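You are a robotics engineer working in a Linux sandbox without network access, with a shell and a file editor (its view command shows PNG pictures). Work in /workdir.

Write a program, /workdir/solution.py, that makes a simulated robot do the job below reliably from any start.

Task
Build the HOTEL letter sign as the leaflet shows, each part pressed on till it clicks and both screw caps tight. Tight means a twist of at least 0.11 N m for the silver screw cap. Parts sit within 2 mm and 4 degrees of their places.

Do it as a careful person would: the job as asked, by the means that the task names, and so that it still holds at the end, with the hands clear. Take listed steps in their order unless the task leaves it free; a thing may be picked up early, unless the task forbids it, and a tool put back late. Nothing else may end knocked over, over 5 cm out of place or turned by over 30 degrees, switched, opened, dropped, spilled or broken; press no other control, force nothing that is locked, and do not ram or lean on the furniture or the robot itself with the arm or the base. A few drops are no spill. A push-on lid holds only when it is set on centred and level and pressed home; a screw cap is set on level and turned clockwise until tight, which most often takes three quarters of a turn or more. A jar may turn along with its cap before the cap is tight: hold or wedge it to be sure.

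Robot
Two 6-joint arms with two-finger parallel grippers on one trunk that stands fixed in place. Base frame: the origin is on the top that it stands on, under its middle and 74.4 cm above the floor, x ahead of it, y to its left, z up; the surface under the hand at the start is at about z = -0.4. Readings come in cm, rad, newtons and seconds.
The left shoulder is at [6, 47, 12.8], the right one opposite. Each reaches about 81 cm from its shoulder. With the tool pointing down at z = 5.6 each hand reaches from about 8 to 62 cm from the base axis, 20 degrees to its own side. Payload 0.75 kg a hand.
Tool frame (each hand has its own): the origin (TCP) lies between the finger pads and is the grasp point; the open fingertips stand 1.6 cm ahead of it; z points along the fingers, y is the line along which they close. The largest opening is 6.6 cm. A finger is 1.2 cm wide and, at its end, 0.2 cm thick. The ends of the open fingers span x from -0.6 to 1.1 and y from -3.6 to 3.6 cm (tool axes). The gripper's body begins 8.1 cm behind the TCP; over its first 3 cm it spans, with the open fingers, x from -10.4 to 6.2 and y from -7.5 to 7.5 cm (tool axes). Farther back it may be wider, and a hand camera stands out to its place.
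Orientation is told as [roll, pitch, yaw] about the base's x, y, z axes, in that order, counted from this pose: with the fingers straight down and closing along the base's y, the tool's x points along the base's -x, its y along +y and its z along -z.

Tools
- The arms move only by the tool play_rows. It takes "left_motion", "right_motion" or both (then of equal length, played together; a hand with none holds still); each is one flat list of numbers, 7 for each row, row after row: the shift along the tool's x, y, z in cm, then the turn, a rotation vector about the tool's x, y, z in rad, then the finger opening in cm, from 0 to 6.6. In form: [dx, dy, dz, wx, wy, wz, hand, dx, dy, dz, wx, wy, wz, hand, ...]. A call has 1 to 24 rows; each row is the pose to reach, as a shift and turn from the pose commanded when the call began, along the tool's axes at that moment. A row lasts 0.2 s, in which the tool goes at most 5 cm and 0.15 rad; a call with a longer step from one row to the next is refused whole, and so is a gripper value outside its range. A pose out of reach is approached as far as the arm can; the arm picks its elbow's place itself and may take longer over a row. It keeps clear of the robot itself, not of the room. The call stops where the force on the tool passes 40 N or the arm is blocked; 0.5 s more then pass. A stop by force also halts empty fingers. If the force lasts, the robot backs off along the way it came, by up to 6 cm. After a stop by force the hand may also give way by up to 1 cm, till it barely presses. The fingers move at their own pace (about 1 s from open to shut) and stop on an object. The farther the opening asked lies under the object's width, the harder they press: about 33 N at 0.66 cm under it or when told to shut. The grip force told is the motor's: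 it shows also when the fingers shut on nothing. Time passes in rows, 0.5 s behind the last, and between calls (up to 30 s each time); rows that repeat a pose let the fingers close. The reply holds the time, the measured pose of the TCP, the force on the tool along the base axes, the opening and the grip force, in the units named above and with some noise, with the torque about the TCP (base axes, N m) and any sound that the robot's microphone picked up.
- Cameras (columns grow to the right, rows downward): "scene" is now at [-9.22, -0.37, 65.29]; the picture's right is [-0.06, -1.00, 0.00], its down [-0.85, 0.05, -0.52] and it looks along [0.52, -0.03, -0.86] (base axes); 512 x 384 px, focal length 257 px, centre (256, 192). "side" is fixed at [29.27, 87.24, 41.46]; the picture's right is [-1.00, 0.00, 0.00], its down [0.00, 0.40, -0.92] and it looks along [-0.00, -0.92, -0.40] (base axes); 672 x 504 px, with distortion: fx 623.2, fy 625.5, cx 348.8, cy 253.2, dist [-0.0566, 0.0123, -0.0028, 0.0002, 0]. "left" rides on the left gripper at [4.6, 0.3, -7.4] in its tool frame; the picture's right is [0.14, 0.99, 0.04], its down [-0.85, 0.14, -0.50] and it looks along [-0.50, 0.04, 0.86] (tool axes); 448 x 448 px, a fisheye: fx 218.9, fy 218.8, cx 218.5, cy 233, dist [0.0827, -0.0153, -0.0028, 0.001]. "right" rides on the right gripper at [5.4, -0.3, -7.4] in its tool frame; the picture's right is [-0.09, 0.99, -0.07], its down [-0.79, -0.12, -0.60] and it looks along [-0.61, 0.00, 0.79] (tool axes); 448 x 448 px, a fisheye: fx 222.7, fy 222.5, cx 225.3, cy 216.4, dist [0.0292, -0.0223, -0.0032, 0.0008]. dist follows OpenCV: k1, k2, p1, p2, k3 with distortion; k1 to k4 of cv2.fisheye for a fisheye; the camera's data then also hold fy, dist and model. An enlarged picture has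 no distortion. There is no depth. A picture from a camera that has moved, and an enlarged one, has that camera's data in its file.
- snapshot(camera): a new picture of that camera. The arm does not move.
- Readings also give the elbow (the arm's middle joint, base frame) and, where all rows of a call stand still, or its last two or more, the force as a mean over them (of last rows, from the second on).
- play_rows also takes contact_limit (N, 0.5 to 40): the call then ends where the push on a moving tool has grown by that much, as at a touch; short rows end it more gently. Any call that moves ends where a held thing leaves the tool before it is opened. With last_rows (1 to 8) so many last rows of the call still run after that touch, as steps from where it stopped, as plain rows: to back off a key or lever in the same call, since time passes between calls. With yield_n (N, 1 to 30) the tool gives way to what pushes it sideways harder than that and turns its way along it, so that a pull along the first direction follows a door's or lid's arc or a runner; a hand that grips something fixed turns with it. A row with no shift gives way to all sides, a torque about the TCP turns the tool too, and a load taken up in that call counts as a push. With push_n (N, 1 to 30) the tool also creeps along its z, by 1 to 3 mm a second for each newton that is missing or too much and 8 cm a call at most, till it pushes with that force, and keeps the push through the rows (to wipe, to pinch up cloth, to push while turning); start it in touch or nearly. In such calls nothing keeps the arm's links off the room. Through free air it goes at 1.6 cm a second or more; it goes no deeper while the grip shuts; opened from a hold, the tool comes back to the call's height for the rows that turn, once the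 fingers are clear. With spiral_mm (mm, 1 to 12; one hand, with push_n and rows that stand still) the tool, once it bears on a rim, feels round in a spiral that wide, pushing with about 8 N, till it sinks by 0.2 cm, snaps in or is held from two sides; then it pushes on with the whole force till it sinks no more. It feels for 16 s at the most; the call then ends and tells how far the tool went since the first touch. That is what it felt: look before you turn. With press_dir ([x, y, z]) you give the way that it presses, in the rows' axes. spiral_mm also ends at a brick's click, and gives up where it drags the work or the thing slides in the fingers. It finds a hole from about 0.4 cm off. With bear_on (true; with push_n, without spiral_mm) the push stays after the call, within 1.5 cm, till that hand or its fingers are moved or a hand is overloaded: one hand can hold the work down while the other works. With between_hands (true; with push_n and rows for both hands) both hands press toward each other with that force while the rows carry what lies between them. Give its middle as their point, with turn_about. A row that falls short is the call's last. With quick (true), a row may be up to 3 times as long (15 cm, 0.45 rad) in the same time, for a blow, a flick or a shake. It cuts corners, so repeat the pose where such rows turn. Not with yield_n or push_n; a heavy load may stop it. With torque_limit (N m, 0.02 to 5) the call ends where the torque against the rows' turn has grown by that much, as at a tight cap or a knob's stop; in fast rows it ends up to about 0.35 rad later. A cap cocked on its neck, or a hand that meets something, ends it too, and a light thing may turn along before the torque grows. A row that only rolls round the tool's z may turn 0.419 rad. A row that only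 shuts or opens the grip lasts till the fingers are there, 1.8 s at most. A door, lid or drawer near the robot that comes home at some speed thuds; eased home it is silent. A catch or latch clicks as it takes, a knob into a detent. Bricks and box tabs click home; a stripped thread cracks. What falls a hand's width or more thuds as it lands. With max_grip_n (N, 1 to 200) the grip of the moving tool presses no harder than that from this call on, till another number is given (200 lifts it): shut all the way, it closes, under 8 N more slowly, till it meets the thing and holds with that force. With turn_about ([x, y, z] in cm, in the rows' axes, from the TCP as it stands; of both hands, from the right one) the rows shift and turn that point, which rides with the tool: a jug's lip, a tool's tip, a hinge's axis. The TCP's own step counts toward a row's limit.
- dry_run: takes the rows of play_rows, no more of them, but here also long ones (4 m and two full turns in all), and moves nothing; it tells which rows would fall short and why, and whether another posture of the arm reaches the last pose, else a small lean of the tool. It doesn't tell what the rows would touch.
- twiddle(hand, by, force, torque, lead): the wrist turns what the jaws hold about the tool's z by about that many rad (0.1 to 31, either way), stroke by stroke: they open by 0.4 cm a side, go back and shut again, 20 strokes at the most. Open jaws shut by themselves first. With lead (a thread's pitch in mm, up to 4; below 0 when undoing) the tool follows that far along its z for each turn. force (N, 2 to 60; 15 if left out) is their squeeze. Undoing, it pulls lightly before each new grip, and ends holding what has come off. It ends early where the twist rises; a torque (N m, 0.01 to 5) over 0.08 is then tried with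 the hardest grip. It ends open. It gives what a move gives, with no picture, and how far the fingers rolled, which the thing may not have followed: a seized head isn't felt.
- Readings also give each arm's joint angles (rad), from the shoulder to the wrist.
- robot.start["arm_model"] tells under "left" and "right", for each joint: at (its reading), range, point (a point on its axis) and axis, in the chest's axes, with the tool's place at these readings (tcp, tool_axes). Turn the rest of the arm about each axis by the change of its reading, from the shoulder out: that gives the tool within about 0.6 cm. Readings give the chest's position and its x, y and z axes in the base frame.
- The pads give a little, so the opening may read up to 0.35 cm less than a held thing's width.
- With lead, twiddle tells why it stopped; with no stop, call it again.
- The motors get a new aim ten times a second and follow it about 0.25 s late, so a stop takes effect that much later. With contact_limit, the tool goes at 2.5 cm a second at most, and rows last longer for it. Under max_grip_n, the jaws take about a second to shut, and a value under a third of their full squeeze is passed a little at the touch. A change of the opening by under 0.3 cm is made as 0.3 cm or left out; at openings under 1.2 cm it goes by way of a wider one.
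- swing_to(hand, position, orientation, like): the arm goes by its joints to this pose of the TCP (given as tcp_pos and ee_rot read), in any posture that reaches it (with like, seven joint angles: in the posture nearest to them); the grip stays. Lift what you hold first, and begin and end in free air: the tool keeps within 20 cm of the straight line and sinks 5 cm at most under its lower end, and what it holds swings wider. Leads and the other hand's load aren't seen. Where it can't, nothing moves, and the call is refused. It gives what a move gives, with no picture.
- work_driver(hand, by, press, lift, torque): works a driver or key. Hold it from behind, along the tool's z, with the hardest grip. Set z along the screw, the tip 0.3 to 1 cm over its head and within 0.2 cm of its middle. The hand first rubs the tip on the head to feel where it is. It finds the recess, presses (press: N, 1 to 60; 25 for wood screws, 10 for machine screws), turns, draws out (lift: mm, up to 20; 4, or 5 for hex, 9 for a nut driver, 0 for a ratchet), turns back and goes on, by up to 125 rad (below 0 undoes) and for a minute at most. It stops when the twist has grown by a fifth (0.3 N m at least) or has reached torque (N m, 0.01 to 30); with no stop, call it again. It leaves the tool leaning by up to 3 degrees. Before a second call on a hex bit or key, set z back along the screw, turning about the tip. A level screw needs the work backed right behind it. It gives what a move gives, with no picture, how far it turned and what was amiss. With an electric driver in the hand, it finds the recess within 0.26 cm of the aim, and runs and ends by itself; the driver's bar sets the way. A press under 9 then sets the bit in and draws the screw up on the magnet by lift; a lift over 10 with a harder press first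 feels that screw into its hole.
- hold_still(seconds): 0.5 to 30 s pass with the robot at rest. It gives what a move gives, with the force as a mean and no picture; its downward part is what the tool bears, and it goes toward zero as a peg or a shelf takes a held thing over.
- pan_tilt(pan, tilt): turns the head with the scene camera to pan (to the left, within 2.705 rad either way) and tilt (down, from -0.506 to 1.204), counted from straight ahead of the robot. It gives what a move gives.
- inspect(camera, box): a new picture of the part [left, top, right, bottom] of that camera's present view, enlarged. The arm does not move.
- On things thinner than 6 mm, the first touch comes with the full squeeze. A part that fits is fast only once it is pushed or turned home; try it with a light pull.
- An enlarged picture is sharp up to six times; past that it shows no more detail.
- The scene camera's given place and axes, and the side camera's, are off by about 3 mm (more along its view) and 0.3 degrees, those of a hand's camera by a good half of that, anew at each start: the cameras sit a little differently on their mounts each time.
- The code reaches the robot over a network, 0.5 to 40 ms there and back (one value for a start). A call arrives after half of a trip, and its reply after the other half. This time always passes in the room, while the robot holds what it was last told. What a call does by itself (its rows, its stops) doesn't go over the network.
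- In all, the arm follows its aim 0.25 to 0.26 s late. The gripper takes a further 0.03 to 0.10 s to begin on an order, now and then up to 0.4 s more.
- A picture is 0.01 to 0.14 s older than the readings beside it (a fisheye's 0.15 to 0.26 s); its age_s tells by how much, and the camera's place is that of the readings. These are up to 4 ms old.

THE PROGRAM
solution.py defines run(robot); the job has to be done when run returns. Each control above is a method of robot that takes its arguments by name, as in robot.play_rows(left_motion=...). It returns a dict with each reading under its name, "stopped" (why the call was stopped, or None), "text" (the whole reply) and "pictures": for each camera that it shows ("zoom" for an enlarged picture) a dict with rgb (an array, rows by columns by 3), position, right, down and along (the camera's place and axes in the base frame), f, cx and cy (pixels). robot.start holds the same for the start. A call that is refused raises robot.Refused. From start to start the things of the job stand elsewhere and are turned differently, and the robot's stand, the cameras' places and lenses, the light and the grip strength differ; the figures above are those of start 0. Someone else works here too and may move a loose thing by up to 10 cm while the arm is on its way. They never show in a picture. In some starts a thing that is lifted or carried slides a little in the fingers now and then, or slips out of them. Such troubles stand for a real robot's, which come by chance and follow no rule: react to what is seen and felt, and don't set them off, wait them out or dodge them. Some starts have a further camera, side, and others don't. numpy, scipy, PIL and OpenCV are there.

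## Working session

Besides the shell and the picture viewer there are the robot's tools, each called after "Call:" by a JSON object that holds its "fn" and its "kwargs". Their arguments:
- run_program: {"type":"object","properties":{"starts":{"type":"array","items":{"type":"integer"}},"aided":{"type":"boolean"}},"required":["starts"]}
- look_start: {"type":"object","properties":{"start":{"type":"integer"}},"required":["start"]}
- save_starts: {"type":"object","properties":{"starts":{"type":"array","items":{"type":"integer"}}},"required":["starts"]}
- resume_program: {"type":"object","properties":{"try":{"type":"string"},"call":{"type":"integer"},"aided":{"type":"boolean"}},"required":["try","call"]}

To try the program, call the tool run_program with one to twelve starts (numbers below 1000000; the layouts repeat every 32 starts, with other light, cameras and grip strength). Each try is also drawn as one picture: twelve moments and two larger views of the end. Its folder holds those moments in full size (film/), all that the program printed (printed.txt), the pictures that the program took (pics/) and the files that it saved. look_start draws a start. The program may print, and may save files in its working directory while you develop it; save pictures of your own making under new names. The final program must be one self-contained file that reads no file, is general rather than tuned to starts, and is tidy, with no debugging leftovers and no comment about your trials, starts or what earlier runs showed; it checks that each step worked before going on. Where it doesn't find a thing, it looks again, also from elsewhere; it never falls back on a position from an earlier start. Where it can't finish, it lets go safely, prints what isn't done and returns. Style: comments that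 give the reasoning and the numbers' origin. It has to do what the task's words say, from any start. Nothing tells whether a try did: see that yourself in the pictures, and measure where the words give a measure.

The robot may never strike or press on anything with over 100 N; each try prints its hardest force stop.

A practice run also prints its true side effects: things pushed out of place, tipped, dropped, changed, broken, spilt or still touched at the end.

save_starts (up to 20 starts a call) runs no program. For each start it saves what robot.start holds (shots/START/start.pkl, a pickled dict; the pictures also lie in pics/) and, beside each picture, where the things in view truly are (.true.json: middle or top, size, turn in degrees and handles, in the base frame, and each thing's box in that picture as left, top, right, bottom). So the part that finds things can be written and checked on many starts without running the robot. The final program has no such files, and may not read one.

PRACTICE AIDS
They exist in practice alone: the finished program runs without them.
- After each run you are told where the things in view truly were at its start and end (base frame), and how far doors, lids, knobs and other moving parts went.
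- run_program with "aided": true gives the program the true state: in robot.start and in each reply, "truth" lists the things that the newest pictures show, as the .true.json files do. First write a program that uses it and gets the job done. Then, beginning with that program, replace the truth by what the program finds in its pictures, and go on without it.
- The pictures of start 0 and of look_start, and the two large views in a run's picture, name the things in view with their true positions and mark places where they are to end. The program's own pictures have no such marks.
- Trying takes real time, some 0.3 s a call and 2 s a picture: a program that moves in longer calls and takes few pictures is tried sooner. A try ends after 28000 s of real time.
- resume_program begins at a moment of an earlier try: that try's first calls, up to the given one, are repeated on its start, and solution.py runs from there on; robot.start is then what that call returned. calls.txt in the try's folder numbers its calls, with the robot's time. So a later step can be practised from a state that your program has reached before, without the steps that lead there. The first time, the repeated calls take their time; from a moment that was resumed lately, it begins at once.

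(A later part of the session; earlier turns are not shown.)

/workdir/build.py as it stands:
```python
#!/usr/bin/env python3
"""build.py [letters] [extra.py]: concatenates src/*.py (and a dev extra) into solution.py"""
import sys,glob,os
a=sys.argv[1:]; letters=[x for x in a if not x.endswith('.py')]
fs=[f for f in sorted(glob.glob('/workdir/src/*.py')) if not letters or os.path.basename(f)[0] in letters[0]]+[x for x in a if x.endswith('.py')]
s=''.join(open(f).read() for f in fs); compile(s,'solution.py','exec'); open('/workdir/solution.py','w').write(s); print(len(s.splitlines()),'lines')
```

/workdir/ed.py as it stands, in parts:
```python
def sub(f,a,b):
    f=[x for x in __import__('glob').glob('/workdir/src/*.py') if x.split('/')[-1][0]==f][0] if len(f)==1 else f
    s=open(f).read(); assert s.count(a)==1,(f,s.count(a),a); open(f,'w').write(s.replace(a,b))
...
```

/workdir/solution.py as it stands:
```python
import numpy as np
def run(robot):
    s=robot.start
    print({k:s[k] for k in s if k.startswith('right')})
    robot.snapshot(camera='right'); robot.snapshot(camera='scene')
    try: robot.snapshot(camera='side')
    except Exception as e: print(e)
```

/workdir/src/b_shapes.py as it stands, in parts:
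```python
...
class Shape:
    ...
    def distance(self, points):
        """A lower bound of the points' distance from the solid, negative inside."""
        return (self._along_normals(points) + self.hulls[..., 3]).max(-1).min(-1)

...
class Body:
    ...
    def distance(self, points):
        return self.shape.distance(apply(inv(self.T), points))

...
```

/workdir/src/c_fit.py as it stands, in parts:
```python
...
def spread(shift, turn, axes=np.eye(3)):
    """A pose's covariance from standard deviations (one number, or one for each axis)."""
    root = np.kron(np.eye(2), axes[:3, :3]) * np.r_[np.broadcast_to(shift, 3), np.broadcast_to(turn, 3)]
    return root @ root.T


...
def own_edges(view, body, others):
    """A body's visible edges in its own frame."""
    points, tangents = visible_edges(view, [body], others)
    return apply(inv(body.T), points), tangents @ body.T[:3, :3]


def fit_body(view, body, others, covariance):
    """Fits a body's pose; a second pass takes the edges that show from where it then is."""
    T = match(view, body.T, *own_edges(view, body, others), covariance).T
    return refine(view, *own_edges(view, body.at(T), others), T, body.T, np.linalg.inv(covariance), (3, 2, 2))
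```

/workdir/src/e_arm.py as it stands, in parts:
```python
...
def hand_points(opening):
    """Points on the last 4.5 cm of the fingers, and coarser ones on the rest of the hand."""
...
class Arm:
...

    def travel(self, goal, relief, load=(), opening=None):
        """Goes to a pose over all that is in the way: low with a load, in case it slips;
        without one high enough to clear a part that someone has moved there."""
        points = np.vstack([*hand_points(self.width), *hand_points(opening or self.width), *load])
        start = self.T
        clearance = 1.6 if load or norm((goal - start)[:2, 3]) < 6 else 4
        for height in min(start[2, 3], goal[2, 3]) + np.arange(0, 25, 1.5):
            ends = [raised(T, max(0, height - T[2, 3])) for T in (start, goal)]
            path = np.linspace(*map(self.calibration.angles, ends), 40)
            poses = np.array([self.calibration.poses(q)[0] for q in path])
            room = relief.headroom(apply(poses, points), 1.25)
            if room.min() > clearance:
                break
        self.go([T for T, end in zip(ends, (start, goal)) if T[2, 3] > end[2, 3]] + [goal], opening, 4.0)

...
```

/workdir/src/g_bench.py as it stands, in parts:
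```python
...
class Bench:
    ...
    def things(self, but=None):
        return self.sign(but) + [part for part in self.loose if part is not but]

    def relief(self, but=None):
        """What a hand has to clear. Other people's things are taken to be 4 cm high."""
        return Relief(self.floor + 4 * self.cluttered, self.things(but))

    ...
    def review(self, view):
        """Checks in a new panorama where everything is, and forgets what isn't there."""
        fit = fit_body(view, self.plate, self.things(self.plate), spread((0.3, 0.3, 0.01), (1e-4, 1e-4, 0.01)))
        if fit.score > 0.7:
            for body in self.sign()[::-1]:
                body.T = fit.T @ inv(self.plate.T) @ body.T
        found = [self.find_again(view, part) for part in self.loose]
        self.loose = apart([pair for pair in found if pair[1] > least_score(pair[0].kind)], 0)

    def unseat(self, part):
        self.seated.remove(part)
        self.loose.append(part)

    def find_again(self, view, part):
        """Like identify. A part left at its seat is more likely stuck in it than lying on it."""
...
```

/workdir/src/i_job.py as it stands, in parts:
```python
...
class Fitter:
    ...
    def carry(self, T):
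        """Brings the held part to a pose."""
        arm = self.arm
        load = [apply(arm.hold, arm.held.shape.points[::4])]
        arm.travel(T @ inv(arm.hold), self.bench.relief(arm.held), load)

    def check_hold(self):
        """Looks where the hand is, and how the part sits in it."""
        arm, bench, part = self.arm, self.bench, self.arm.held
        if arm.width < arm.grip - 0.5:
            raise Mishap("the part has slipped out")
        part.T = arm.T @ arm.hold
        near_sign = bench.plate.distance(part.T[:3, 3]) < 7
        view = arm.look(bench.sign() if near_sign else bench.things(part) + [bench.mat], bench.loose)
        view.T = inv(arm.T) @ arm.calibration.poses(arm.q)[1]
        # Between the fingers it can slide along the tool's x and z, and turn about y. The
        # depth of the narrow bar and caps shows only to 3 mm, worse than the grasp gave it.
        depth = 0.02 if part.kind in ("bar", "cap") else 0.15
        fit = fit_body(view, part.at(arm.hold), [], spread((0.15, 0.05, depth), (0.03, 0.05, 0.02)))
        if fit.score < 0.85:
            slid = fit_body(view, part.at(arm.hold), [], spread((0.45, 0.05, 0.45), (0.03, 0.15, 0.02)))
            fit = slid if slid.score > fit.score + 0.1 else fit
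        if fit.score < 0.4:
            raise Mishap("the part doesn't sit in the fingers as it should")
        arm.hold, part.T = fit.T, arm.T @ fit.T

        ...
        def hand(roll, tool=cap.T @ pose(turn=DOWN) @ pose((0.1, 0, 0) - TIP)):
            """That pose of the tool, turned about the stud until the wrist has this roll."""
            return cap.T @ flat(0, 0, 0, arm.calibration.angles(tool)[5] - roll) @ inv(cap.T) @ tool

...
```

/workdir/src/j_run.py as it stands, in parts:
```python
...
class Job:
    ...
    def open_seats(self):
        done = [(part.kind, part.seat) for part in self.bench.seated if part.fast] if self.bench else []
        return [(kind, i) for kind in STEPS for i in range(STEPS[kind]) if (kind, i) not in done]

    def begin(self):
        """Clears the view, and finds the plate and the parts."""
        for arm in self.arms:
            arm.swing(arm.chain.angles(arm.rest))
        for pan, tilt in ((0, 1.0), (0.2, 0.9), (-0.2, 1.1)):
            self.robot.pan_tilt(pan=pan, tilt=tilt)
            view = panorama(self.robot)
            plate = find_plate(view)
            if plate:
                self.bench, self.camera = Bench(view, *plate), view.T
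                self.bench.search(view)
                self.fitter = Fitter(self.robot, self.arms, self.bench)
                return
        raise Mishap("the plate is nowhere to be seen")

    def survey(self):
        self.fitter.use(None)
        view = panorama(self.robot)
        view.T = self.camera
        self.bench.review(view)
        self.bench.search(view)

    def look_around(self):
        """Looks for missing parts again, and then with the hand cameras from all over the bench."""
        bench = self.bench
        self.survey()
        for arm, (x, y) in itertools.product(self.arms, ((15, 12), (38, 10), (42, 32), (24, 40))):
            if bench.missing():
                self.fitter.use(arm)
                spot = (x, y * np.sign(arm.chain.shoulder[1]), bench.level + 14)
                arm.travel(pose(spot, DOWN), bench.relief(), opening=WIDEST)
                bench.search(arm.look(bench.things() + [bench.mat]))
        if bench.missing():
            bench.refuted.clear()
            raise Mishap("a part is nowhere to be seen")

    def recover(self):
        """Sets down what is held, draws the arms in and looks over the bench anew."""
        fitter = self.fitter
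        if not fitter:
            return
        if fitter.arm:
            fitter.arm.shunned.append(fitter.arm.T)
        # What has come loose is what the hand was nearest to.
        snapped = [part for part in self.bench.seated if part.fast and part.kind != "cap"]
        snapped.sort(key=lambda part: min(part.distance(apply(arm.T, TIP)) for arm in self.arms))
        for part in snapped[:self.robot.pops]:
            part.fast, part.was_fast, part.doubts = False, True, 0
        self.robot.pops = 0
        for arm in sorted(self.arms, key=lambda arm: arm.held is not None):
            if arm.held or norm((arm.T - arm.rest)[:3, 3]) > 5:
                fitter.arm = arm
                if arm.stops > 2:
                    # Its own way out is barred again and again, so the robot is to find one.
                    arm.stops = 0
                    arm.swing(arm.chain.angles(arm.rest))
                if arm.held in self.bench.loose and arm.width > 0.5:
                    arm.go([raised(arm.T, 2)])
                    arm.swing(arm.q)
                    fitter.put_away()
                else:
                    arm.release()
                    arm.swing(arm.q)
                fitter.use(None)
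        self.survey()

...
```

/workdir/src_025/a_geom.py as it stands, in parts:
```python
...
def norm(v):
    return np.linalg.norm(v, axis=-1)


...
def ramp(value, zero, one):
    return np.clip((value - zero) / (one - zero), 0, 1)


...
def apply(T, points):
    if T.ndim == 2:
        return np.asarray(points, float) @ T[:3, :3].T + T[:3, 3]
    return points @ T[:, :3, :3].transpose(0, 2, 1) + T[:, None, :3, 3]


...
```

```bash
cd /workdir && for d in runs/02[0-9]_*; do awk -v d=${d#runs/} '/ MOVE /{mv=$0} /took True/{tk=$0} /MISHAP.*(left the tool|slipped out|sit in the fingers|didn.t get the part)/{split(tk,a,"took"); print d, $1, substr(mv,1,110), a[2], substr($0,12,30)}' $d/log.txt 2>/dev/null; done | sed 's/  */ /g' | cut -c1-230; echo; grep -h "MOVE block E" runs/02[2-9]_*/log.txt | sed -E 's/.* w ([0-9]).*/\1/' | sort | uniq -c
```

```text
020_start32 597 575 MOVE block E right [36.05 5.64 1.52] -> [ 26.35 -10.1 2.52] seat lean 10 10 w 4.73 cost 2.7 wall 603 True 0.96 w 5.24 miss [ 0.05 -0. -0.01] the fingers didn't get the pa
020_start32 955 939 MOVE face H right [ 37.7 -41.59 0.65] -> [37.88 1.38 0.93] stage lean 2 10 w 5.30 cost 2.9 wall 991 True 0.99 w 1.68 miss [-0.09 -0.06 -0.11] the fingers didn't get the pa
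020_start33 418 398 MOVE module left [46.58 12.46 1.04] -> [26.32 -3.43 2.07] stage lean 10 10 w 3.83 cost 6.9 wall 438 True 0.96 w 3.73 miss [-0.02 0.01 0.02] the fingers didn't get the pa
020_start33 3539 3528 MOVE bar left [15.31 -2.22 0.23] -> [42. 0. 8.55] stage lean 10 46 w 1.63 cost 4.0 wall 2937 True 0.96 w 1.06 miss [-0.12 0.12 0.02] the fingers didn't get the pa
020_start35 486 463 MOVE block L right [39.18 1.6 1.52] -> [ 27.86 -13.58 2.54] seat lean 0 0 w 1.79 cost 2.0 wall 473 True 0.99 w 1.68 miss [ 0.01 -0.06 -0.12] the fingers didn't get the pa
022_start40 1191 1049 MOVE cap left [22.79 42.2 0.28] -> [24.44 -1.96 2.23] seat lean 0 0 w 2.14 cost 1.1 wall 1104 True 0.80 w 2.01 miss [ 0.01 -0.03 0.01] stopped in row 4 (left hand):
022_start41 71 43 MOVE module left [50.58 19.41 1.03] -> [25.25 33.94 1.02] stage lean 0 0 w 1.29 cost 6.8 wall 86 True 0.80 w 1.25 miss [ 0.09 -0.1 0.22] stopped in row 14 (left hand)
022_start41 688 666 MOVE block O left [12.89 -1.97 0.69] -> [30.67 6.49 2.55] seat lean 0 0 w 5.36 cost 0.1 wall 779 True 0.99 w 5.22 miss [ 0.07 -0.06 -0.11] stopped in row 5 (left hand):
022_start41 871 851 MOVE block E right [14.48 -6.7 0.69] -> [29.76 -8.37 2.55] seat lean 0 0 w 4.78 cost 0.3 wall 938 True 0.91 w 4.65 miss [-0. -0.01 -0.01] stopped in row 10 (right hand
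024_start44 964 949 MOVE bar right [ 49.32 -13.31 1.3 ] -> [20.33 -2.31 1.88] seat lean 10 10 w 1.15 cost 5.5 wall 1229 True 0.97 w 4.73 miss [ 0.03 0.05 -0.02] the fingers didn't get the pa
024_start44 1349 1331 MOVE cap right [26.75 0.29 5. ] -> [ 22.5 -23.02 2.22] seat lean 0 0 w 2.12 cost 0.1 wall 1850 True 0.55 w 2.02 miss [0.07 0.1 0.07] the fingers didn't get the pa
024_start44 1378 1363 MOVE cap left [27.38 0.68 5.34] -> [37.24 -3.56 1.16] stage lean 46 40 w 2.12 cost 4.6 wall 1879 True 0.55 w 2.02 miss [0.07 0.1 0.07] the fingers didn't get the pa
024_start45 1476 1323 MOVE cap left [25.54 26.29 1.16] -> [21.07 13.2 2.22] seat lean 0 0 w 2.11 cost 0.1 wall 1685 True 0.61 w 1.95 miss [-0.16 0.14 -0.03] stopped in row 4 (left hand):
024_start45 1504 1323 MOVE cap left [25.54 26.29 1.16] -> [21.07 13.2 2.22] seat lean 0 0 w 2.11 cost 0.1 wall 1685 True 0.61 w 1.95 miss [-0.16 0.14 -0.03] stopped in row 4 (left hand):
024_start46 350 307 MOVE module left [50.54 6.75 1.09] -> [15.27 1.73 0.26] stage lean 20 20 w 3.89 cost 3.5 wall 434 True 0.97 w 3.78 miss [-0.08 -0.04 0.02] the fingers didn't get the pa
024_start47 381 358 MOVE block O right [37.3 -2.61 1.52] -> [23.65 3.92 2.55] seat lean 0 0 w 5.35 cost 0.2 wall 451 True 0.97 w 5.25 miss [ 0.03 -0.01 -0.05] stopped in row 6 (right hand)
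024_start47 984 963 MOVE bar right [ 47.29 -17.76 1.3 ] -> [35.15 5.72 1.26] stage lean 20 20 w 1.15 cost 8.0 wall 1118 True 0.88 w 1.02 miss [0.04 0.16 0.24] stopped in row 5 (right hand)
025_start51 1186 1021 MOVE cap left [19.9 25.45 1.09] -> [19.57 19.56 2.25] seat lean 0 0 w 2.19 cost 0.1 wall 1343 True 0.73 w 2.02 miss [-0.11 0.09 0.03] stopped in row 4 (left hand):
025_start51 1627 1613 MOVE cap left [19.07 19.67 3.61] -> [34.3 -0.06 1.15] stage lean 0 0 w 2.19 cost 2.7 wall 2233 True 0.54 w 2.02 miss [-0.04 -0.19 -0.06] the fingers didn't get the pa
025_start53 622 599 MOVE block E right [38.21 -2.01 1.5 ] -> [ 28.02 -14.59 2.56] seat lean 0 0 w 4.83 cost 0.4 wall 873 True 0.96 w 4.65 miss [-0.11 -0.17 -0.27] stopped in row 5 (right hand)
025_start54 1396 1386 MOVE face T left [30.06 -0.31 3.2 ] -> [30.53 1.2 4.07] seat lean 16 0 w 1.60 cost 3.6 wall 1796 True 0.97 w 5.15 miss [ 0.1 0.03 -0.11] the fingers didn't get the pa
025_start55 1637 1620 MOVE cap right [29.68 -9.24 5.71] -> [ 44.01 -26.99 1.16] stage lean 51 40 w 2.15 cost 5.0 wall 2180 True 0.78 w 2.03 miss [ 0.08 -0.02 0.01] the fingers didn't get the pa
025_start61 1200 1043 MOVE cap left [28.16 27.21 1.09] -> [22.88 16.18 2.24] seat lean 0 0 w 2.17 cost 0.1 wall 1311 True 0.68 w 1.94 miss [-0. 0.02 -0.01] stopped in row 4 (left hand):
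025_start62 1176 1161 MOVE cap left [26.09 34.4 0.28] -> [15.7 -4.36 0.32] stage lean 0 0 w 2.17 cost 2.6 wall 1528 True 0.80 w 2.02 miss [-0.06 0.07 0.09] stopped in row 11 (left hand)
026_start59 787 771 MOVE face O right [ 37.9 -15.84 0.96] -> [28.45 -0.19 4.02] seat lean 0 0 w 5.22 cost 0.2 wall 1472 True 0.98 w 5.09 miss [-0.11 0.05 -0.03] stopped in row 9 (right hand)
026_start59 916 902 MOVE face E right [ 24.89 -47.58 0.16] -> [ 28.08 -14.77 4.02] seat lean 0 0 w 1.58 cost 0.7 wall 167 True 0.94 w 1.46 miss [-0.05 0.01 -0.09] stopped in row 9 (right hand)
026_start59 1111 1091 MOVE bar right [ 46.99 -23.43 1.28] -> [22.53 -7.35 1.87] seat lean 0 0 w 1.12 cost 3.7 wall 1946 True 0.87 w 1.00 miss [-0.08 -0.05 -0.18] stopped in row 5 (right hand)
026_start65 1411 1394 MOVE cap left [19.41 26.62 1.12] -> [21.77 13.74 2.22] seat lean 0 0 w 2.04 cost 0.1 wall 2395 True 0.78 w 1.98 miss [-0.05 0.09 -0.07] stopped in row 6 (left hand):
029_start72 435 421 MOVE block E left [44.68 43.57 1.52] -> [31.02 11.41 2.57] seat lean 0 0 w 4.87 cost 0.3 wall 691 True 0.95 w 4.74 miss [-0.03 -0.04 -0.14] stopped in row 8 (left hand):

      4 1
     74 4
      1 5
```

```bash
cd /workdir && cp -r src src_029 && python3 - <<'E'
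from ed import *
sub('e','''    def travel(self, goal, relief, load=(), opening=None):
        """Goes to a pose over all that is in the way: low with a load, in case it slips;
        without one high enough to clear a part that someone has moved there."""
        points = np.vstack([*hand_points(self.width), *hand_points(opening or self.width), *load])
        start = self.T
        clearance = 1.6 if load or norm((goal - start)[:2, 3]) < 6 else 4
''','''    def travel(self, goal, relief, opening=None):
        """Goes to a pose over all that is in the way, and over a part that someone may have moved there."""
        points = np.vstack([*hand_points(self.width), *hand_points(opening or self.width)])
        start = self.T
        clearance = 1.6 if norm((goal - start)[:2, 3]) < 6 else 4
        if self.held:
            # A load goes low in case it falls; yet it may slide by 8 mm, and sag if held off its middle.
            points = np.vstack([points, apply(self.hold, self.held.shape.points[::4])])
            clearance = 2 + 2 * ramp(norm(self.hold[:3, 3] - TIP), 0.5, 3)
''')
sub('i','''        arm = self.arm
        load = [apply(arm.hold, arm.held.shape.points[::4])]
        arm.travel(T @ inv(arm.hold), self.bench.relief(arm.held), load)
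''','''        self.arm.travel(T @ inv(self.arm.hold), self.bench.relief(self.arm.held))
''')
sub('i','''            slid = fit_body(view, part.at(arm.hold), [], spread((0.45, 0.05, 0.45), (0.03, 0.15, 0.02)))
''','''            depth = depth if part.kind == "bar" else 0.45
            slid = fit_body(view, part.at(arm.hold), [], spread((0.45, 0.05, depth), (0.03, 0.15, 0.02)))
''')
sub('g','''        found = [self.find_again(view, part) for part in self.loose]
''','''        suspects = [part for part in self.seated if part.was_fast and not part.fast]
        if suspects or len(self.seated) == len(KIT):
            for part in [part for part in self.seated if self.is_gone(view, part)]:
                self.seated.remove(part)
                for suspect in suspects if part.fast else ():
                    suspect.fast = True
        found = [self.find_again(view, part) for part in self.loose]
''')
sub('g','''    def unseat(self, part):''','''    def is_gone(self, view, part):
        """Whether a part should show in its seat and doesn't; there it would score over 0.75."""
        others = self.things(part)
        return (len(own_edges(view, part, others)[0]) > 30
                and fit_body(view, part, others, spread(0.1, 0.02)).score < 0.6)

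    def unseat(self, part):''')
sub('j','''        # What has come loose is what the hand was nearest to.
        snapped = [part for part in self.bench.seated if part.fast and part.kind != "cap"]
        snapped.sort(key=lambda part: min(part.distance(apply(arm.T, TIP)) for arm in self.arms))
        for part in snapped[:self.robot.pops]:
''','''        # Unless seen to be gone, what has come loose is under the uppermost part next to the hand.
        uppermost = {(part.kind == "bar", part.seat): part for part in self.bench.seated
                     if part.fast and part.kind != "cap"}
        tips = np.array([apply(arm.T, TIP) for arm in self.arms])
        for part in sorted(uppermost.values(), key=lambda part: part.distance(tips).min())[:self.robot.pops]:
''')
sub('j','''            for arm in self.arms:
                arm.shunned.clear()
''','''            for arm in self.arms:
                arm.shunned.clear()
            if not self.open_seats():
                self.survey()
''')
E
grep -n "travel(" src/*.py; sed -i 's/, opening=WIDEST)/, WIDEST)/; s/relief(), opening=/relief(), /' src/i_job.py src/j_run.py; grep -n "travel(" src/*.py
```

```text
src/e_arm.py:189:    def travel(self, goal, relief, opening=None):
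src/i_job.py:23:            self.arm.travel(self.arm.rest, self.bench.relief(), opening=WIDEST)
src/i_job.py:51:        arm.travel(backed(moved(part.T, upright) @ move.grasp, 4.5), bench.relief(), opening=WIDEST)
src/i_job.py:94:        self.arm.travel(backed(move.part.T @ move.grasp, 6), bench.relief(), opening=move.width + SLACK)
src/i_job.py:98:        giver.travel(giver.rest, bench.relief(), opening=WIDEST)
src/i_job.py:102:        self.arm.travel(T @ inv(self.arm.hold), self.bench.relief(self.arm.held))
src/i_job.py:222:        self.arm.travel(raised(tool, 2.6), self.bench.relief(), opening=opening)
src/j_run.py:53:                arm.travel(pose(spot, DOWN), bench.relief(), opening=WIDEST)
src/e_arm.py:189:    def travel(self, goal, relief, opening=None):
src/i_job.py:23:            self.arm.travel(self.arm.rest, self.bench.relief(), WIDEST)
src/i_job.py:51:        arm.travel(backed(moved(part.T, upright) @ move.grasp, 4.5), bench.relief(), WIDEST)
src/i_job.py:94:        self.arm.travel(backed(move.part.T @ move.grasp, 6), bench.relief(), move.width + SLACK)
src/i_job.py:98:        giver.travel(giver.rest, bench.relief(), WIDEST)
src/i_job.py:102:        self.arm.travel(T @ inv(self.arm.hold), self.bench.relief(self.arm.held))
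src/i_job.py:222:        self.arm.travel(raised(tool, 2.6), self.bench.relief(), opening)
src/j_run.py:53:                arm.travel(pose(spot, DOWN), bench.relief(), WIDEST)
```

```bash
cd /workdir && ./build.py x/hooks.py && python3 -c "import ast;ast.parse(open('solution.py').read())"
```

```text
2296 lines
```

Call:
{"fn": "run_program", "kwargs": {"starts": [85,87,71,72,74,75,76,77,78,79,80,81]}}

```text
start 85: the program ran to its end; ended at 1494 s after 842 calls; force stops 0; side effects: none; picture: runs/031_start85/film.png
truly, at the start (base frame, cm): grey light module middle [35.1, 25.4, 1.3], turned -76.0 degrees; grey light module middle [47.5, 16.6, 1.3], turned 136.0 degrees; grey light module middle [45.9, 9.5, 1.3], turned 43.0 degrees; grey light module middle [34.6, -22.4, 1.3], turned 175.0 degrees; grey light module middle [46.2, -5.1, 1.3], turned -141.0 degrees; white letter h block middle [39.7, 1.6, 1.9], turned 89.0 degrees; white letter o block middle [40.2, -6.5, 1.9], turned 26.0 degrees; white letter t block middle [50.0, 34.3, 1.4], turned 127.0 degrees; white letter e block middle [38.5, 18.9, 1.9], turned 97.0 degrees; white letter l block middle [36.9, 11.4, 1.9], turned -102.0 degrees; yellow letter h face middle [17.4, -37.5, 1.0], turned -173.0 degrees; yellow letter o face middle [37.9, -15.3, 1.1], turned 84.0 degrees; yellow letter t face middle [43.4, -24.0, 1.1], turned -163.0 degrees; yellow letter e face middle [46.2, -46.1, 0.8], turned -68.0 degrees; yellow letter l face middle [36.3, -40.1, 1.1], turned -93.0 degrees; red light bar middle [49.0, -20.4, 1.4], turned 93.0 degrees
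truly, at the end (base frame, cm): grey light module middle [26.6, -7.0, 2.0], turned -88.0 degrees; grey light module middle [26.2, 9.5, 2.0], turned -89.0 degrees; grey light module middle [26.4, 2.1, 2.0], turned 91.0 degrees; grey light module middle [26.8, -12.7, 2.0], turned -88.0 degrees; grey light module middle [27.0, -20.1, 2.0], turned 92.0 degrees; white letter h block middle [26.2, 7.8, 3.1], turned -89.0 degrees; white letter o block middle [26.4, 0.4, 3.1], turned -88.0 degrees; white letter t block middle [26.6, -7.0, 3.1], turned -87.0 degrees; white letter e block middle [26.8, -14.5, 3.1], turned -87.0 degrees; white letter l block middle [27.0, -21.9, 3.1], turned -87.0 degrees; yellow letter h face middle [26.2, 7.8, 4.4], turned 91.0 degrees; yellow letter o face middle [26.4, 0.4, 4.4], turned 93.0 degrees; yellow letter t face middle [26.6, -7.0, 4.4], turned -86.0 degrees; yellow letter e face middle [26.8, -14.5, 4.4], turned -87.0 degrees; yellow letter l face middle [27.0, -21.9, 4.4], turned -86.0 degrees; red light bar middle [20.7, -7.2, 2.1], turned 92.0 degrees
The sign is built.

start 87: the program ran to its end; ended at 1490 s after 809 calls; force stops 0; side effects: none; picture: runs/031_start87/film.png
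truly, at the start (base frame, cm): grey light module middle [48.6, 27.4, 1.3], turned -178.0 degrees; grey light module middle [47.2, 10.7, 1.3], turned 150.0 degrees; grey light module middle [47.9, 16.5, 1.4], turned 45.0 degrees; grey light module middle [46.3, 3.3, 1.3], turned -139.0 degrees; grey light module middle [46.6, -3.5, 1.3], turned -34.0 degrees; white letter h block middle [39.1, 8.1, 2.0], turned -177.0 degrees; white letter o block middle [39.2, -0.2, 2.0], turned 91.0 degrees; white letter t block middle [39.5, 38.5, 1.9], turned -23.0 degrees; white letter e block middle [36.8, 29.8, 2.0], turned 170.0 degrees; white letter l block middle [39.5, 16.8, 2.0], turned 94.0 degrees; yellow letter h face middle [39.2, -8.5, 1.2], turned -106.0 degrees; yellow letter o face middle [22.5, -35.9, 1.2], turned 124.0 degrees; yellow letter t face middle [41.7, -34.0, 1.2], turned -135.0 degrees; yellow letter e face middle [39.3, -18.8, 1.2], turned -104.0 degrees; yellow letter l face middle [39.7, -26.6, 1.2], turned -93.0 degrees; red light bar middle [48.2, -14.9, 1.5], turned 76.0 degrees
truly, at the end (base frame, cm): grey light module middle [26.9, -6.1, 2.1], turned 91.0 degrees; grey light module middle [26.8, -0.3, 2.1], turned 90.0 degrees; grey light module middle [26.7, 16.7, 2.1], turned 91.0 degrees; grey light module middle [27.0, -13.6, 2.1], turned 91.0 degrees; grey light module middle [26.7, 9.1, 2.1], turned 91.0 degrees; white letter h block middle [26.7, 14.9, 3.2], turned -89.0 degrees; white letter o block middle [26.8, 7.3, 3.2], turned -88.0 degrees; white letter t block middle [26.8, -0.3, 3.2], turned -89.0 degrees; white letter e block middle [26.9, -7.9, 3.2], turned -90.0 degrees; white letter l block middle [27.0, -15.4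, 3.2], turned -90.0 degrees; yellow letter h face middle [26.7, 14.9, 4.5], turned -89.0 degrees; yellow letter o face middle [26.8, 7.3, 4.5], turned -88.0 degrees; yellow letter t face middle [26.8, -0.3, 4.5], turned -90.0 degrees; yellow letter e face middle [26.9, -7.9, 4.5], turned -90.0 degrees; yellow letter l face middle [27.0, -15.4, 4.5], turned -90.0 degrees; red light bar middle [20.8, -0.3, 2.2], turned -90.0 degrees
The sign is built.

start 71: the program ran to its end; ended at 1428 s after 607 calls; force stops 0; side effects: none; picture: runs/031_start71/film.png
truly, at the start (base frame, cm): grey light module middle [53.5, 33.4, 1.2], turned 80.0 degrees; grey light module middle [48.6, 21.5, 1.4], turned -122.0 degrees; grey light module middle [49.9, 15.6, 1.4], turned 18.0 degrees; grey light module middle [49.5, 6.8, 1.4], turned 0.0 degrees; grey light module middle [47.6, 1.4, 1.4], turned 168.0 degrees; white letter h block middle [42.2, 7.9, 2.0], turned 68.0 degrees; white letter o block middle [41.0, 15.8, 2.0], turned 81.0 degrees; white letter t block middle [55.9, 26.5, 1.7], turned 119.0 degrees; white letter e block middle [40.2, -1.9, 2.0], turned 91.0 degrees; white letter l block middle [40.5, 24.7, 2.0], turned -102.0 degrees; yellow letter h face middle [41.5, -26.7, 1.2], turned 37.0 degrees; yellow letter o face middle [45.0, -18.1, 1.2], turned 146.0 degrees; yellow letter t face middle [43.9, -37.4, 1.2], turned -77.0 degrees; yellow letter e face middle [39.8, -9.4, 1.2], turned -89.0 degrees; yellow letter l face middle [25.4, -32.9, 1.2], turned -103.0 degrees; red light bar middle [50.8, -17.1, 1.6], turned 92.0 degrees
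truly, at the end (base frame, cm): grey light module middle [29.4, -7.3, 2.2], turned 92.0 degrees; grey light module middle [29.2, -1.6, 2.1], turned 92.0 degrees; grey light module middle [28.6, 15.1, 2.1], turned 92.0 degrees; grey light module middle [28.9, 7.7, 2.1], turned 93.0 degrees; grey light module middle [29.7, -14.7, 2.1], turned -88.0 degrees; white letter h block middle [42.3, 7.9, 2.0], turned 68.0 degrees; white letter o block middle [41.1, 15.8, 2.0], turned 81.0 degrees; white letter t block middle [55.9, 26.5, 1.7], turned 119.0 degrees; white letter e block middle [40.2, -1.9, 2.0], turned 91.0 degrees; white letter l block middle [40.6, 24.7, 2.0], turned -102.0 degrees; yellow letter h face middle [41.5, -26.7, 1.2], turned 37.0 degrees; yellow letter o face middle [45.0, -18.1, 1.2], turned 146.0 degrees; yellow letter t face middle [43.9, -37.4, 1.2], turned -77.0 degrees; yellow letter e face middle [39.8, -9.4, 1.2], turned -89.0 degrees; yellow letter l face middle [25.4, -32.9, 1.2], turned -103.0 degrees; red light bar middle [50.8, -17.1, 1.6], turned 92.0 degrees
Not done: module 4, block 1, block 2, block 3, block 4, block 5, face 1, face 2, face 3, face 4, face 5, bar 1, cap 1, cap 2

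start 72: the program ran to its end; ended at 1290 s after 751 calls; force stops 1, the hardest at 40 N; side effects: none; picture: runs/031_start72/film.png
truly, at the start (base frame, cm): grey light module middle [58.2, 50.6, 1.6], turned 43.0 degrees; grey light module middle [56.0, 38.7, 1.6], turned 99.0 degrees; grey light module middle [54.3, 32.8, 1.6], turned -95.0 degrees; grey light module middle [55.4, 20.1, 1.6], turned -6.0 degrees; grey light module middle [50.2, 17.9, 1.6], turned -146.0 degrees; white letter h block middle [44.1, 26.5, 2.2], turned -97.0 degrees; white letter o block middle [42.5, 17.9, 2.2], turned -139.0 degrees; white letter t block middle [41.6, 52.9, 2.2], turned 137.0 degrees; white letter e block middle [44.3, 43.1, 2.2], turned -104.0 degrees; white letter l block middle [46.1, 35.2, 2.2], turned 89.0 degrees; yellow letter h face middle [43.8, 8.8, 1.4], turned 81.0 degrees; yellow letter o face middle [40.9, 0.5, 1.4], turned 61.0 degrees; yellow letter t face middle [34.5, -17.6, 1.4], turned -23.0 degrees; yellow letter e face middle [20.5, -14.2, 1.4], turned 134.0 degrees; yellow letter l face middle [40.1, -7.1, 1.4], turned -97.0 degrees; red light bar middle [51.4, 1.4, 1.7], turned 83.0 degrees
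truly, at the end (base frame, cm): grey light module middle [33.0, 35.3, 2.3], turned 85.0 degrees; grey light module middle [31.4, 18.5, 2.3], turned -95.0 degrees; grey light module middle [30.8, 12.8, 2.2], turned -95.0 degrees; grey light module middle [30.1, 5.3, 2.3], turned 85.0 degrees; grey light module middle [32.3, 27.8, 2.2], turned -95.0 degrees; white letter h block middle [32.8, 33.5, 3.3], turned -94.0 degrees; white letter o block middle [32.1, 26.0, 3.3], turned -94.0 degrees; white letter t block middle [31.4, 18.5, 3.3], turned -96.0 degrees; white letter e block middle [30.7, 11.0, 3.3], turned -94.0 degrees; white letter l block middle [30.0, 3.5, 3.3], turned -95.0 degrees; yellow letter h face middle [32.8, 33.5, 4.7], turned 86.0 degrees; yellow letter o face middle [32.1, 26.0, 4.7], turned -93.0 degrees; yellow letter t face middle [31.4, 18.5, 4.7], turned -96.0 degrees; yellow letter e face middle [30.7, 11.0, 4.7], turned -93.0 degrees; yellow letter l face middle [30.0, 3.5, 4.7], turned -95.0 degrees; red light bar middle [25.4, 19.1, 2.4], turned -95.0 degrees
The sign is built.

start 74: the program ran to its end; ended at 1571 s after 838 calls; force stops 0; side effects: none; picture: runs/031_start74/film.png
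truly, at the start (base frame, cm): grey light module middle [47.1, 33.2, 0.4], turned -135.0 degrees; grey light module middle [48.0, 17.0, 1.3], turned 37.0 degrees; grey light module middle [50.0, 6.3, 1.2], turned 58.0 degrees; grey light module middle [48.4, -0.6, 1.3], turned 112.0 degrees; grey light module middle [47.4, -8.7, 1.2], turned 159.0 degrees; white letter h block middle [39.7, 2.5, 1.9], turned 83.0 degrees; white letter o block middle [37.6, -5.5, 1.9], turned -36.0 degrees; white letter t block middle [53.6, 22.1, 1.7], turned -107.0 degrees; white letter e block middle [39.1, 10.7, 1.9], turned 73.0 degrees; white letter l block middle [36.5, 23.9, 1.9], turned 105.0 degrees; yellow letter h face middle [44.3, -45.0, 0.8], turned -159.0 degrees; yellow letter o face middle [21.7, -38.8, 1.1], turned -115.0 degrees; yellow letter t face middle [39.0, -13.6, 1.1], turned 86.0 degrees; yellow letter e face middle [33.9, -35.8, 1.1], turned 132.0 degrees; yellow letter l face middle [38.3, -22.8, 1.1], turned 151.0 degrees; red light bar middle [46.1, -24.1, 1.4], turned 78.0 degrees
truly, at the end (base frame, cm): grey light module middle [27.9, -5.9, 2.0], turned -91.0 degrees; grey light module middle [28.2, 10.3, 2.0], turned -91.0 degrees; grey light module middle [27.8, -11.5, 2.0], turned -91.0 degrees; grey light module middle [28.1, 3.1, 2.0], turned -91.0 degrees; grey light module middle [27.7, -18.7, 2.0], turned -91.0 degrees; white letter h block middle [28.2, 8.6, 3.0], turned -90.0 degrees; white letter o block middle [28.1, 1.3, 3.0], turned -91.0 degrees; white letter t block middle [27.9, -5.9, 3.0], turned -92.0 degrees; white letter e block middle [27.8, -13.2, 3.0], turned -92.0 degrees; white letter l block middle [27.7, -20.4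, 3.0], turned -92.0 degrees; yellow letter h face middle [28.2, 8.6, 4.3], turned 90.0 degrees; yellow letter o face middle [28.1, 1.3, 4.3], turned -92.0 degrees; yellow letter t face middle [27.9, -5.9, 4.3], turned -92.0 degrees; yellow letter e face middle [27.8, -13.2, 4.3], turned -92.0 degrees; yellow letter l face middle [27.7, -20.4, 4.3], turned -92.0 degrees; red light bar middle [22.2, -5.8, 2.1], turned -91.0 degrees
The sign is built.

start 75: the program ran to its end; ended at 1530 s after 844 calls; force stops 0; side effects: none; picture: runs/031_start75/film.png
truly, at the start (base frame, cm): grey light module middle [39.6, 31.6, 0.1], turned 160.0 degrees; grey light module middle [50.1, 12.2, 1.1], turned 71.0 degrees; grey light module middle [50.5, 7.2, 1.1], turned -56.0 degrees; grey light module middle [51.5, -13.3, 0.9], turned -110.0 degrees; grey light module middle [49.9, -5.5, 1.1], turned 41.0 degrees; white letter h block middle [43.6, -0.5, 1.6], turned 76.0 degrees; white letter o block middle [42.3, -9.0, 1.6], turned 165.0 degrees; white letter t block middle [53.4, 30.1, 0.8], turned -63.0 degrees; white letter e block middle [43.7, 8.3, 1.6], turned 87.0 degrees; white letter l block middle [44.4, 17.5, 1.6], turned 20.0 degrees; yellow letter h face middle [42.1, -16.9, 0.8], turned 89.0 degrees; yellow letter o face middle [47.1, -41.4, 0.8], turned 26.0 degrees; yellow letter t face middle [24.8, -37.8, 0.8], turned 141.0 degrees; yellow letter e face middle [41.9, -24.9, 0.8], turned 76.0 degrees; yellow letter l face middle [33.0, -36.7, 0.8], turned 24.0 degrees; red light bar middle [51.4, -25.5, 1.2], turned 84.0 degrees
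truly, at the end (base frame, cm): grey light module middle [30.1, -21.6, 1.7], turned -92.0 degrees; grey light module middle [30.9, 7.7, 1.7], turned -92.0 degrees; grey light module middle [30.7, 0.4, 1.7], turned 88.0 degrees; grey light module middle [30.4, -8.7, 1.7], turned 88.0 degrees; grey light module middle [30.3, -14.3, 1.7], turned 88.0 degrees; white letter h block middle [30.8, 5.9, 2.8], turned -91.0 degrees; white letter o block middle [30.6, -1.4, 2.8], turned 89.0 degrees; white letter t block middle [30.4, -8.7, 2.8], turned -92.0 degrees; white letter e block middle [30.2, -16.0, 2.8], turned -92.0 degrees; white letter l block middle [30.0, -23.3, 2.8], turned -91.0 degrees; yellow letter h face middle [30.8, 5.9, 4.0], turned -92.0 degrees; yellow letter o face middle [30.6, -1.4, 4.0], turned 89.0 degrees; yellow letter t face middle [30.4, -8.7, 4.0], turned -92.0 degrees; yellow letter e face middle [30.2, -16.0, 4.0], turned -92.0 degrees; yellow letter l face middle [30.0, -23.3, 4.0], turned -91.0 degrees; red light bar middle [24.6, -8.5, 1.8], turned 88.0 degrees
The sign is built.

start 76: the program ran to its end; ended at 1470 s after 823 calls; force stops 0; side effects: none; picture: runs/031_start76/film.png
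truly, at the start (base frame, cm): grey light module middle [45.6, 40.6, 0.2], turned -43.0 degrees; grey light module middle [45.4, 25.3, 1.2], turned -71.0 degrees; grey light module middle [45.8, 17.1, 1.2], turned 133.0 degrees; grey light module middle [49.4, 9.3, 1.2], turned -40.0 degrees; grey light module middle [46.3, 1.8, 1.2], turned -30.0 degrees; white letter h block middle [38.7, 8.2, 1.8], turned 93.0 degrees; white letter o block middle [36.0, 34.2, 1.8], turned 85.0 degrees; white letter t block middle [37.1, 16.7, 1.8], turned 166.0 degrees; white letter e block middle [38.6, 0.4, 1.8], turned 95.0 degrees; white letter l block middle [37.0, 26.6, 1.8], turned 103.0 degrees; yellow letter h face middle [38.8, -30.6, 1.0], turned 137.0 degrees; yellow letter o face middle [39.3, -9.0, 1.0], turned 163.0 degrees; yellow letter t face middle [41.7, -40.9, 0.5], turned 70.0 degrees; yellow letter e face middle [21.5, -36.0, 1.0], turned -122.0 degrees; yellow letter l face middle [42.1, -20.9, 1.0], turned 159.0 degrees; red light bar middle [50.6, -12.9, 1.3], turned 100.0 degrees
truly, at the end (base frame, cm): grey light module middle [27.3, -1.2, 1.9], turned 96.0 degrees; grey light module middle [26.4, 8.1, 1.9], turned 96.0 degrees; grey light module middle [25.7, 15.6, 1.9], turned -84.0 degrees; grey light module middle [27.8, -7.0, 1.9], turned 96.0 degrees; grey light module middle [28.6, -14.5, 1.9], turned -84.0 degrees; white letter h block middle [25.9, 13.8, 3.0], turned 97.0 degrees; white letter o block middle [26.6, 6.3, 3.0], turned 97.0 degrees; white letter t block middle [27.3, -1.2, 3.0], turned -84.0 degrees; white letter e block middle [28.0, -8.7, 3.0], turned -84.0 degrees; white letter l block middle [28.7, -16.3, 3.0],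 turned -84.0 degrees; yellow letter h face middle [25.9, 13.8, 4.3], turned -83.0 degrees; yellow letter o face middle [26.6, 6.3, 4.3], turned -84.0 degrees; yellow letter t face middle [27.3, -1.2, 4.3], turned -84.0 degrees; yellow letter e face middle [28.0, -8.7, 4.3], turned -83.0 degrees; yellow letter l face middle [28.7, -16.3, 4.3], turned -83.0 degrees; red light bar middle [21.3, -1.8, 2.0], turned -84.0 degrees
The sign is built.

start 77: the program ran to its end; ended at 1475 s after 807 calls; force stops 0; side effects: none; picture: runs/031_start77/film.png
truly, at the start (base frame, cm): grey light module middle [44.7, 33.4, 0.5], turned 132.0 degrees; grey light module middle [46.3, 16.6, 1.5], turned 163.0 degrees; grey light module middle [50.1, -1.1, 1.4], turned 65.0 degrees; grey light module middle [51.1, -14.2, 1.4], turned -173.0 degrees; grey light module middle [48.9, -5.4, 1.4], turned -175.0 degrees; white letter h block middle [41.1, 1.4, 2.1], turned 81.0 degrees; white letter o block middle [40.1, -6.6, 2.1], turned -134.0 degrees; white letter t block middle [33.4, 32.8, 1.7], turned 158.0 degrees; white letter e block middle [42.9, 10.3, 2.1], turned -155.0 degrees; white letter l block middle [30.7, 22.7, 2.1], turned 65.0 degrees; yellow letter h face middle [21.9, -41.6, 1.3], turned -87.0 degrees; yellow letter o face middle [33.7, -40.2, 1.3], turned -177.0 degrees; yellow letter t face middle [40.6, -14.6, 1.3], turned 120.0 degrees; yellow letter e face middle [41.0, -22.7, 1.3], turned 92.0 degrees; yellow letter l face middle [40.1, -31.7, 1.3], turned -170.0 degrees; red light bar middle [47.7, -22.9, 1.6], turned 95.0 degrees
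truly, at the end (base frame, cm): grey light module middle [28.1, -7.1, 2.2], turned 94.0 degrees; grey light module middle [27.2, 9.5, 2.2], turned -87.0 degrees; grey light module middle [28.4, -12.7, 2.2], turned 93.0 degrees; grey light module middle [28.8, -20.1, 2.2], turned 94.0 degrees; grey light module middle [27.6, 2.1, 2.2], turned -87.0 degrees; white letter h block middle [27.3, 7.7, 3.2], turned -87.0 degrees; white letter o block middle [27.7, 0.3, 3.2], turned 94.0 degrees; white letter t block middle [28.1, -7.1, 3.2], turned -86.0 degrees; white letter e block middle [28.5, -14.5, 3.2], turned -86.0 degrees; white letter l block middle [28.9, -21.9, 3.2], turned -86.0 degrees; yellow letter h face middle [27.3, 7.7, 4.5], turned -87.0 degrees; yellow letter o face middle [27.7, 0.3, 4.5], turned 94.0 degrees; yellow letter t face middle [28.1, -7.1, 4.5], turned -85.0 degrees; yellow letter e face middle [28.5, -14.5, 4.5], turned -86.0 degrees; yellow letter l face middle [28.9, -21.9, 4.5], turned -86.0 degrees; red light bar middle [22.2, -7.4, 2.3], turned 93.0 degrees
The sign is built.

start 78: the program ran to its end; ended at 1489 s after 847 calls; force stops 0; side effects: none; picture: runs/031_start78/film.png
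truly, at the start (base frame, cm): grey light module middle [48.2, 31.8, 1.1], turned 24.0 degrees; grey light module middle [46.9, 15.3, 1.1], turned 77.0 degrees; grey light module middle [50.6, 6.3, 1.1], turned 24.0 degrees; grey light module middle [48.4, 0.4, 1.1], turned -9.0 degrees; grey light module middle [50.5, -5.4, 1.1], turned -137.0 degrees; white letter h block middle [38.9, 4.4, 1.7], turned -87.0 degrees; white letter o block middle [39.2, -3.4, 1.7], turned -77.0 degrees; white letter t block middle [38.7, 13.1, 1.7], turned 107.0 degrees; white letter e block middle [37.0, 21.7, 1.7], turned 19.0 degrees; white letter l block middle [40.7, 29.8, 1.7], turned 68.0 degrees; yellow letter h face middle [44.6, -41.0, 0.9], turned 57.0 degrees; yellow letter o face middle [42.0, -29.4, 0.9], turned 127.0 degrees; yellow letter t face middle [43.8, -18.7, 0.9], turned 99.0 degrees; yellow letter e face middle [34.2, -44.6, 0.6], turned 153.0 degrees; yellow letter l face middle [40.5, -12.2, 0.9], turned -93.0 degrees; red light bar middle [51.1, -20.7, 1.2], turned 85.0 degrees
truly, at the end (base frame, cm): grey light module middle [27.8, 4.2, 1.8], turned -83.0 degrees; grey light module middle [26.9, 11.7, 1.8], turned -83.0 degrees; grey light module middle [28.8, -5.2, 1.8], turned 96.0 degrees; grey light module middle [29.4, -11.0, 1.8], turned 96.0 degrees; grey light module middle [30.2, -18.5, 1.8], turned -84.0 degrees; white letter h block middle [27.1, 9.9, 2.9], turned -83.0 degrees; white letter o block middle [28.0, 2.4, 2.9], turned -83.0 degrees; white letter t block middle [28.8, -5.2, 2.9], turned -83.0 degrees; white letter e block middle [29.6, -12.8, 2.9], turned -84.0 degrees; white letter l block middle [30.4, -20.3, 2.9],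 turned -83.0 degrees; yellow letter h face middle [27.1, 9.9, 4.2], turned 97.0 degrees; yellow letter o face middle [28.0, 2.4, 4.2], turned 97.0 degrees; yellow letter t face middle [28.8, -5.2, 4.2], turned -83.0 degrees; yellow letter e face middle [29.6, -12.8, 4.2], turned -84.0 degrees; yellow letter l face middle [30.4, -20.3, 4.2], turned -83.0 degrees; red light bar middle [22.8, -5.9, 1.9], turned -84.0 degrees
The sign is built.

start 79: the program ran to its end; ended at 1349 s after 739 calls; force stops 0; side effects: none; picture: runs/031_start79/film.png
truly, at the start (base frame, cm): grey light module middle [42.2, 31.5, 0.9], turned -102.0 degrees; grey light module middle [45.6, 15.0, 0.9], turned -145.0 degrees; grey light module middle [43.0, 12.7, 0.9], turned 7.0 degrees; grey light module middle [43.7, -19.9, 0.9], turned 12.0 degrees; grey light module middle [41.8, 18.1, 0.9], turned -74.0 degrees; white letter h block middle [37.5, 5.8, 1.5], turned 174.0 degrees; white letter o block middle [37.8, -2.1, 1.5], turned 89.0 degrees; white letter t block middle [35.5, 32.9, 1.5], turned -25.0 degrees; white letter e block middle [50.1, 25.0, 1.1], turned 2.0 degrees; white letter l block middle [32.7, 19.3, 1.5], turned 152.0 degrees; yellow letter h face middle [42.5, -45.8, -0.1], turned -26.0 degrees; yellow letter o face middle [37.4, -11.2, 0.7], turned -140.0 degrees; yellow letter t face middle [37.6, -18.4, 0.7], turned 95.0 degrees; yellow letter e face middle [30.7, -43.0, 0.4], turned 174.0 degrees; yellow letter l face middle [37.8, -35.9, 0.7], turned -98.0 degrees; red light bar middle [47.8, -17.3, 1.1], turned 103.0 degrees
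truly, at the end (base frame, cm): grey light module middle [23.4, 13.7, 1.6], turned -86.0 degrees; grey light module middle [24.8, -8.6, 1.6], turned -87.0 degrees; grey light module middle [24.5, -2.9, 1.6], turned -86.0 degrees; grey light module middle [25.3, -16.0, 1.6], turned -87.0 degrees; grey light module middle [23.9, 6.3, 1.6], turned 94.0 degrees; white letter h block middle [23.5, 12.0, 2.7], turned -85.0 degrees; white letter o block middle [24.0, 4.5, 2.7], turned 93.0 degrees; white letter t block middle [24.5, -2.9, 2.7], turned -86.0 degrees; white letter e block middle [24.9, -10.3, 2.7], turned -87.0 degrees; white letter l block middle [25.4, -17.8, 2.7], turned -87.0 degrees; yellow letter h face middle [23.5, 12.0, 4.0], turned 95.0 degrees; yellow letter o face middle [24.0, 4.5, 4.0], turned 93.0 degrees; yellow letter t face middle [24.5, -2.9, 4.0], turned -86.0 degrees; yellow letter e face middle [24.9, -10.3, 4.0], turned -88.0 degrees; yellow letter l face middle [25.4, -17.8, 4.0], turned -87.0 degrees; red light bar middle [18.6, -3.3, 1.7], turned -86.0 degrees
The sign is built.

start 80: the program ran to its end; ended at 1500 s after 810 calls; force stops 0; side effects: none; picture: runs/031_start80/film.png
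truly, at the start (base frame, cm): grey light module middle [48.9, 31.1, 1.4], turned -82.0 degrees; grey light module middle [48.4, 16.7, 1.5], turned -170.0 degrees; grey light module middle [46.3, 9.0, 1.4], turned -22.0 degrees; grey light module middle [44.8, 18.1, 1.4], turned -10.0 degrees; grey light module middle [51.5, 7.1, 1.4], turned -84.0 degrees; white letter h block middle [42.3, 25.5, 2.1], turned 171.0 degrees; white letter o block middle [41.6, 5.1, 2.1], turned 56.0 degrees; white letter t block middle [43.5, -1.9, 2.1], turned 105.0 degrees; white letter e block middle [38.9, 37.3, 1.2], turned -99.0 degrees; white letter l block middle [41.0, 13.0, 2.1], turned 71.0 degrees; yellow letter h face middle [49.9, -36.2, 1.3], turned -33.0 degrees; yellow letter o face middle [43.3, -9.8, 1.3], turned -49.0 degrees; yellow letter t face middle [44.5, -27.7, 1.3], turned -26.0 degrees; yellow letter e face middle [34.1, -43.6, 0.9], turned -107.0 degrees; yellow letter l face middle [42.4, -19.7, 1.3], turned -86.0 degrees; red light bar middle [51.4, -19.5, 1.6], turned 114.0 degrees
truly, at the end (base frame, cm): grey light module middle [30.4, -3.8, 2.2], turned -86.0 degrees; grey light module middle [29.2, 12.5, 2.2], turned 94.0 degrees; grey light module middle [30.8, -9.4, 2.2], turned 95.0 degrees; grey light module middle [29.7, 5.2, 2.2], turned -86.0 degrees; grey light module middle [31.3, -16.7, 2.2], turned 95.0 degrees; white letter h block middle [29.3, 10.8, 3.2], turned -85.0 degrees; white letter o block middle [29.8, 3.5, 3.2], turned 94.0 degrees; white letter t block middle [30.4, -3.8, 3.2], turned -85.0 degrees; white letter e block middle [30.9, -11.1, 3.2], turned -85.0 degrees; white letter l block middle [31.4, -18.4,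 3.2], turned -84.0 degrees; yellow letter h face middle [29.3, 10.8, 4.5], turned 95.0 degrees; yellow letter o face middle [29.8, 3.5, 4.5], turned 94.0 degrees; yellow letter t face middle [30.4, -3.8, 4.5], turned -84.0 degrees; yellow letter e face middle [30.9, -11.1, 4.5], turned -84.0 degrees; yellow letter l face middle [31.4, -18.4, 4.5], turned -84.0 degrees; red light bar middle [24.6, -4.2, 2.3], turned 94.0 degrees
The sign is built.

start 81: the program ran to its end; ended at 1292 s after 726 calls; force stops 0; side effects: none; picture: runs/031_start81/film.png
truly, at the start (base frame, cm): grey light module middle [47.2, 25.3, 1.1], turned -53.0 degrees; grey light module middle [48.7, 17.3, 1.1], turned -100.0 degrees; grey light module middle [48.0, 12.2, 1.1], turned -137.0 degrees; grey light module middle [47.9, 5.3, 1.1], turned -44.0 degrees; grey light module middle [49.7, -8.8, 1.1], turned 166.0 degrees; white letter h block middle [39.9, 3.0, 1.7], turned 2.0 degrees; white letter o block middle [41.7, -4.9, 1.7], turned -91.0 degrees; white letter t block middle [42.8, 34.7, 1.3], turned -104.0 degrees; white letter e block middle [39.9, 21.8, 1.7], turned 53.0 degrees; white letter l block middle [40.4, 11.6, 1.7], turned 104.0 degrees; yellow letter h face middle [33.2, -45.1, 0.6], turned 145.0 degrees; yellow letter o face middle [47.9, -39.7, 0.9], turned 95.0 degrees; yellow letter t face middle [20.0, -35.3, 0.9], turned -114.0 degrees; yellow letter e face middle [40.2, -14.9, 0.9], turned -82.0 degrees; yellow letter l face middle [39.4, -23.0, 0.9], turned 98.0 degrees; red light bar middle [48.3, -22.0, 1.2], turned 97.0 degrees
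truly, at the end (base frame, cm): grey light module middle [27.6, 3.8, 1.8], turned -88.0 degrees; grey light module middle [27.4, 11.3, 1.8], turned -88.0 degrees; grey light module middle [28.1, -11.3, 1.8], turned -87.0 degrees; grey light module middle [27.9, -5.6, 1.8], turned -88.0 degrees; grey light module middle [28.4, -18.8, 1.8], turned 92.0 degrees; white letter h block middle [27.5, 9.5, 2.9], turned 93.0 degrees; white letter o block middle [27.7, 2.0, 2.9], turned -88.0 degrees; white letter t block middle [27.9, -5.6, 2.9], turned -88.0 degrees; white letter e block middle [28.2, -13.1, 2.9], turned -87.0 degrees; white letter l block middle [28.4, -20.6, 2.9], turned -88.0 degrees; yellow letter h face middle [27.5, 9.5, 4.2], turned -87.0 degrees; yellow letter o face middle [27.7, 2.0, 4.2], turned 92.0 degrees; yellow letter t face middle [27.9, -5.6, 4.2], turned -88.0 degrees; yellow letter e face middle [28.2, -13.1, 4.2], turned -86.0 degrees; yellow letter l face middle [28.4, -20.6, 4.2], turned -88.0 degrees; red light bar middle [22.0, -5.8, 1.9], turned 92.0 degrees
The sign is built.
```

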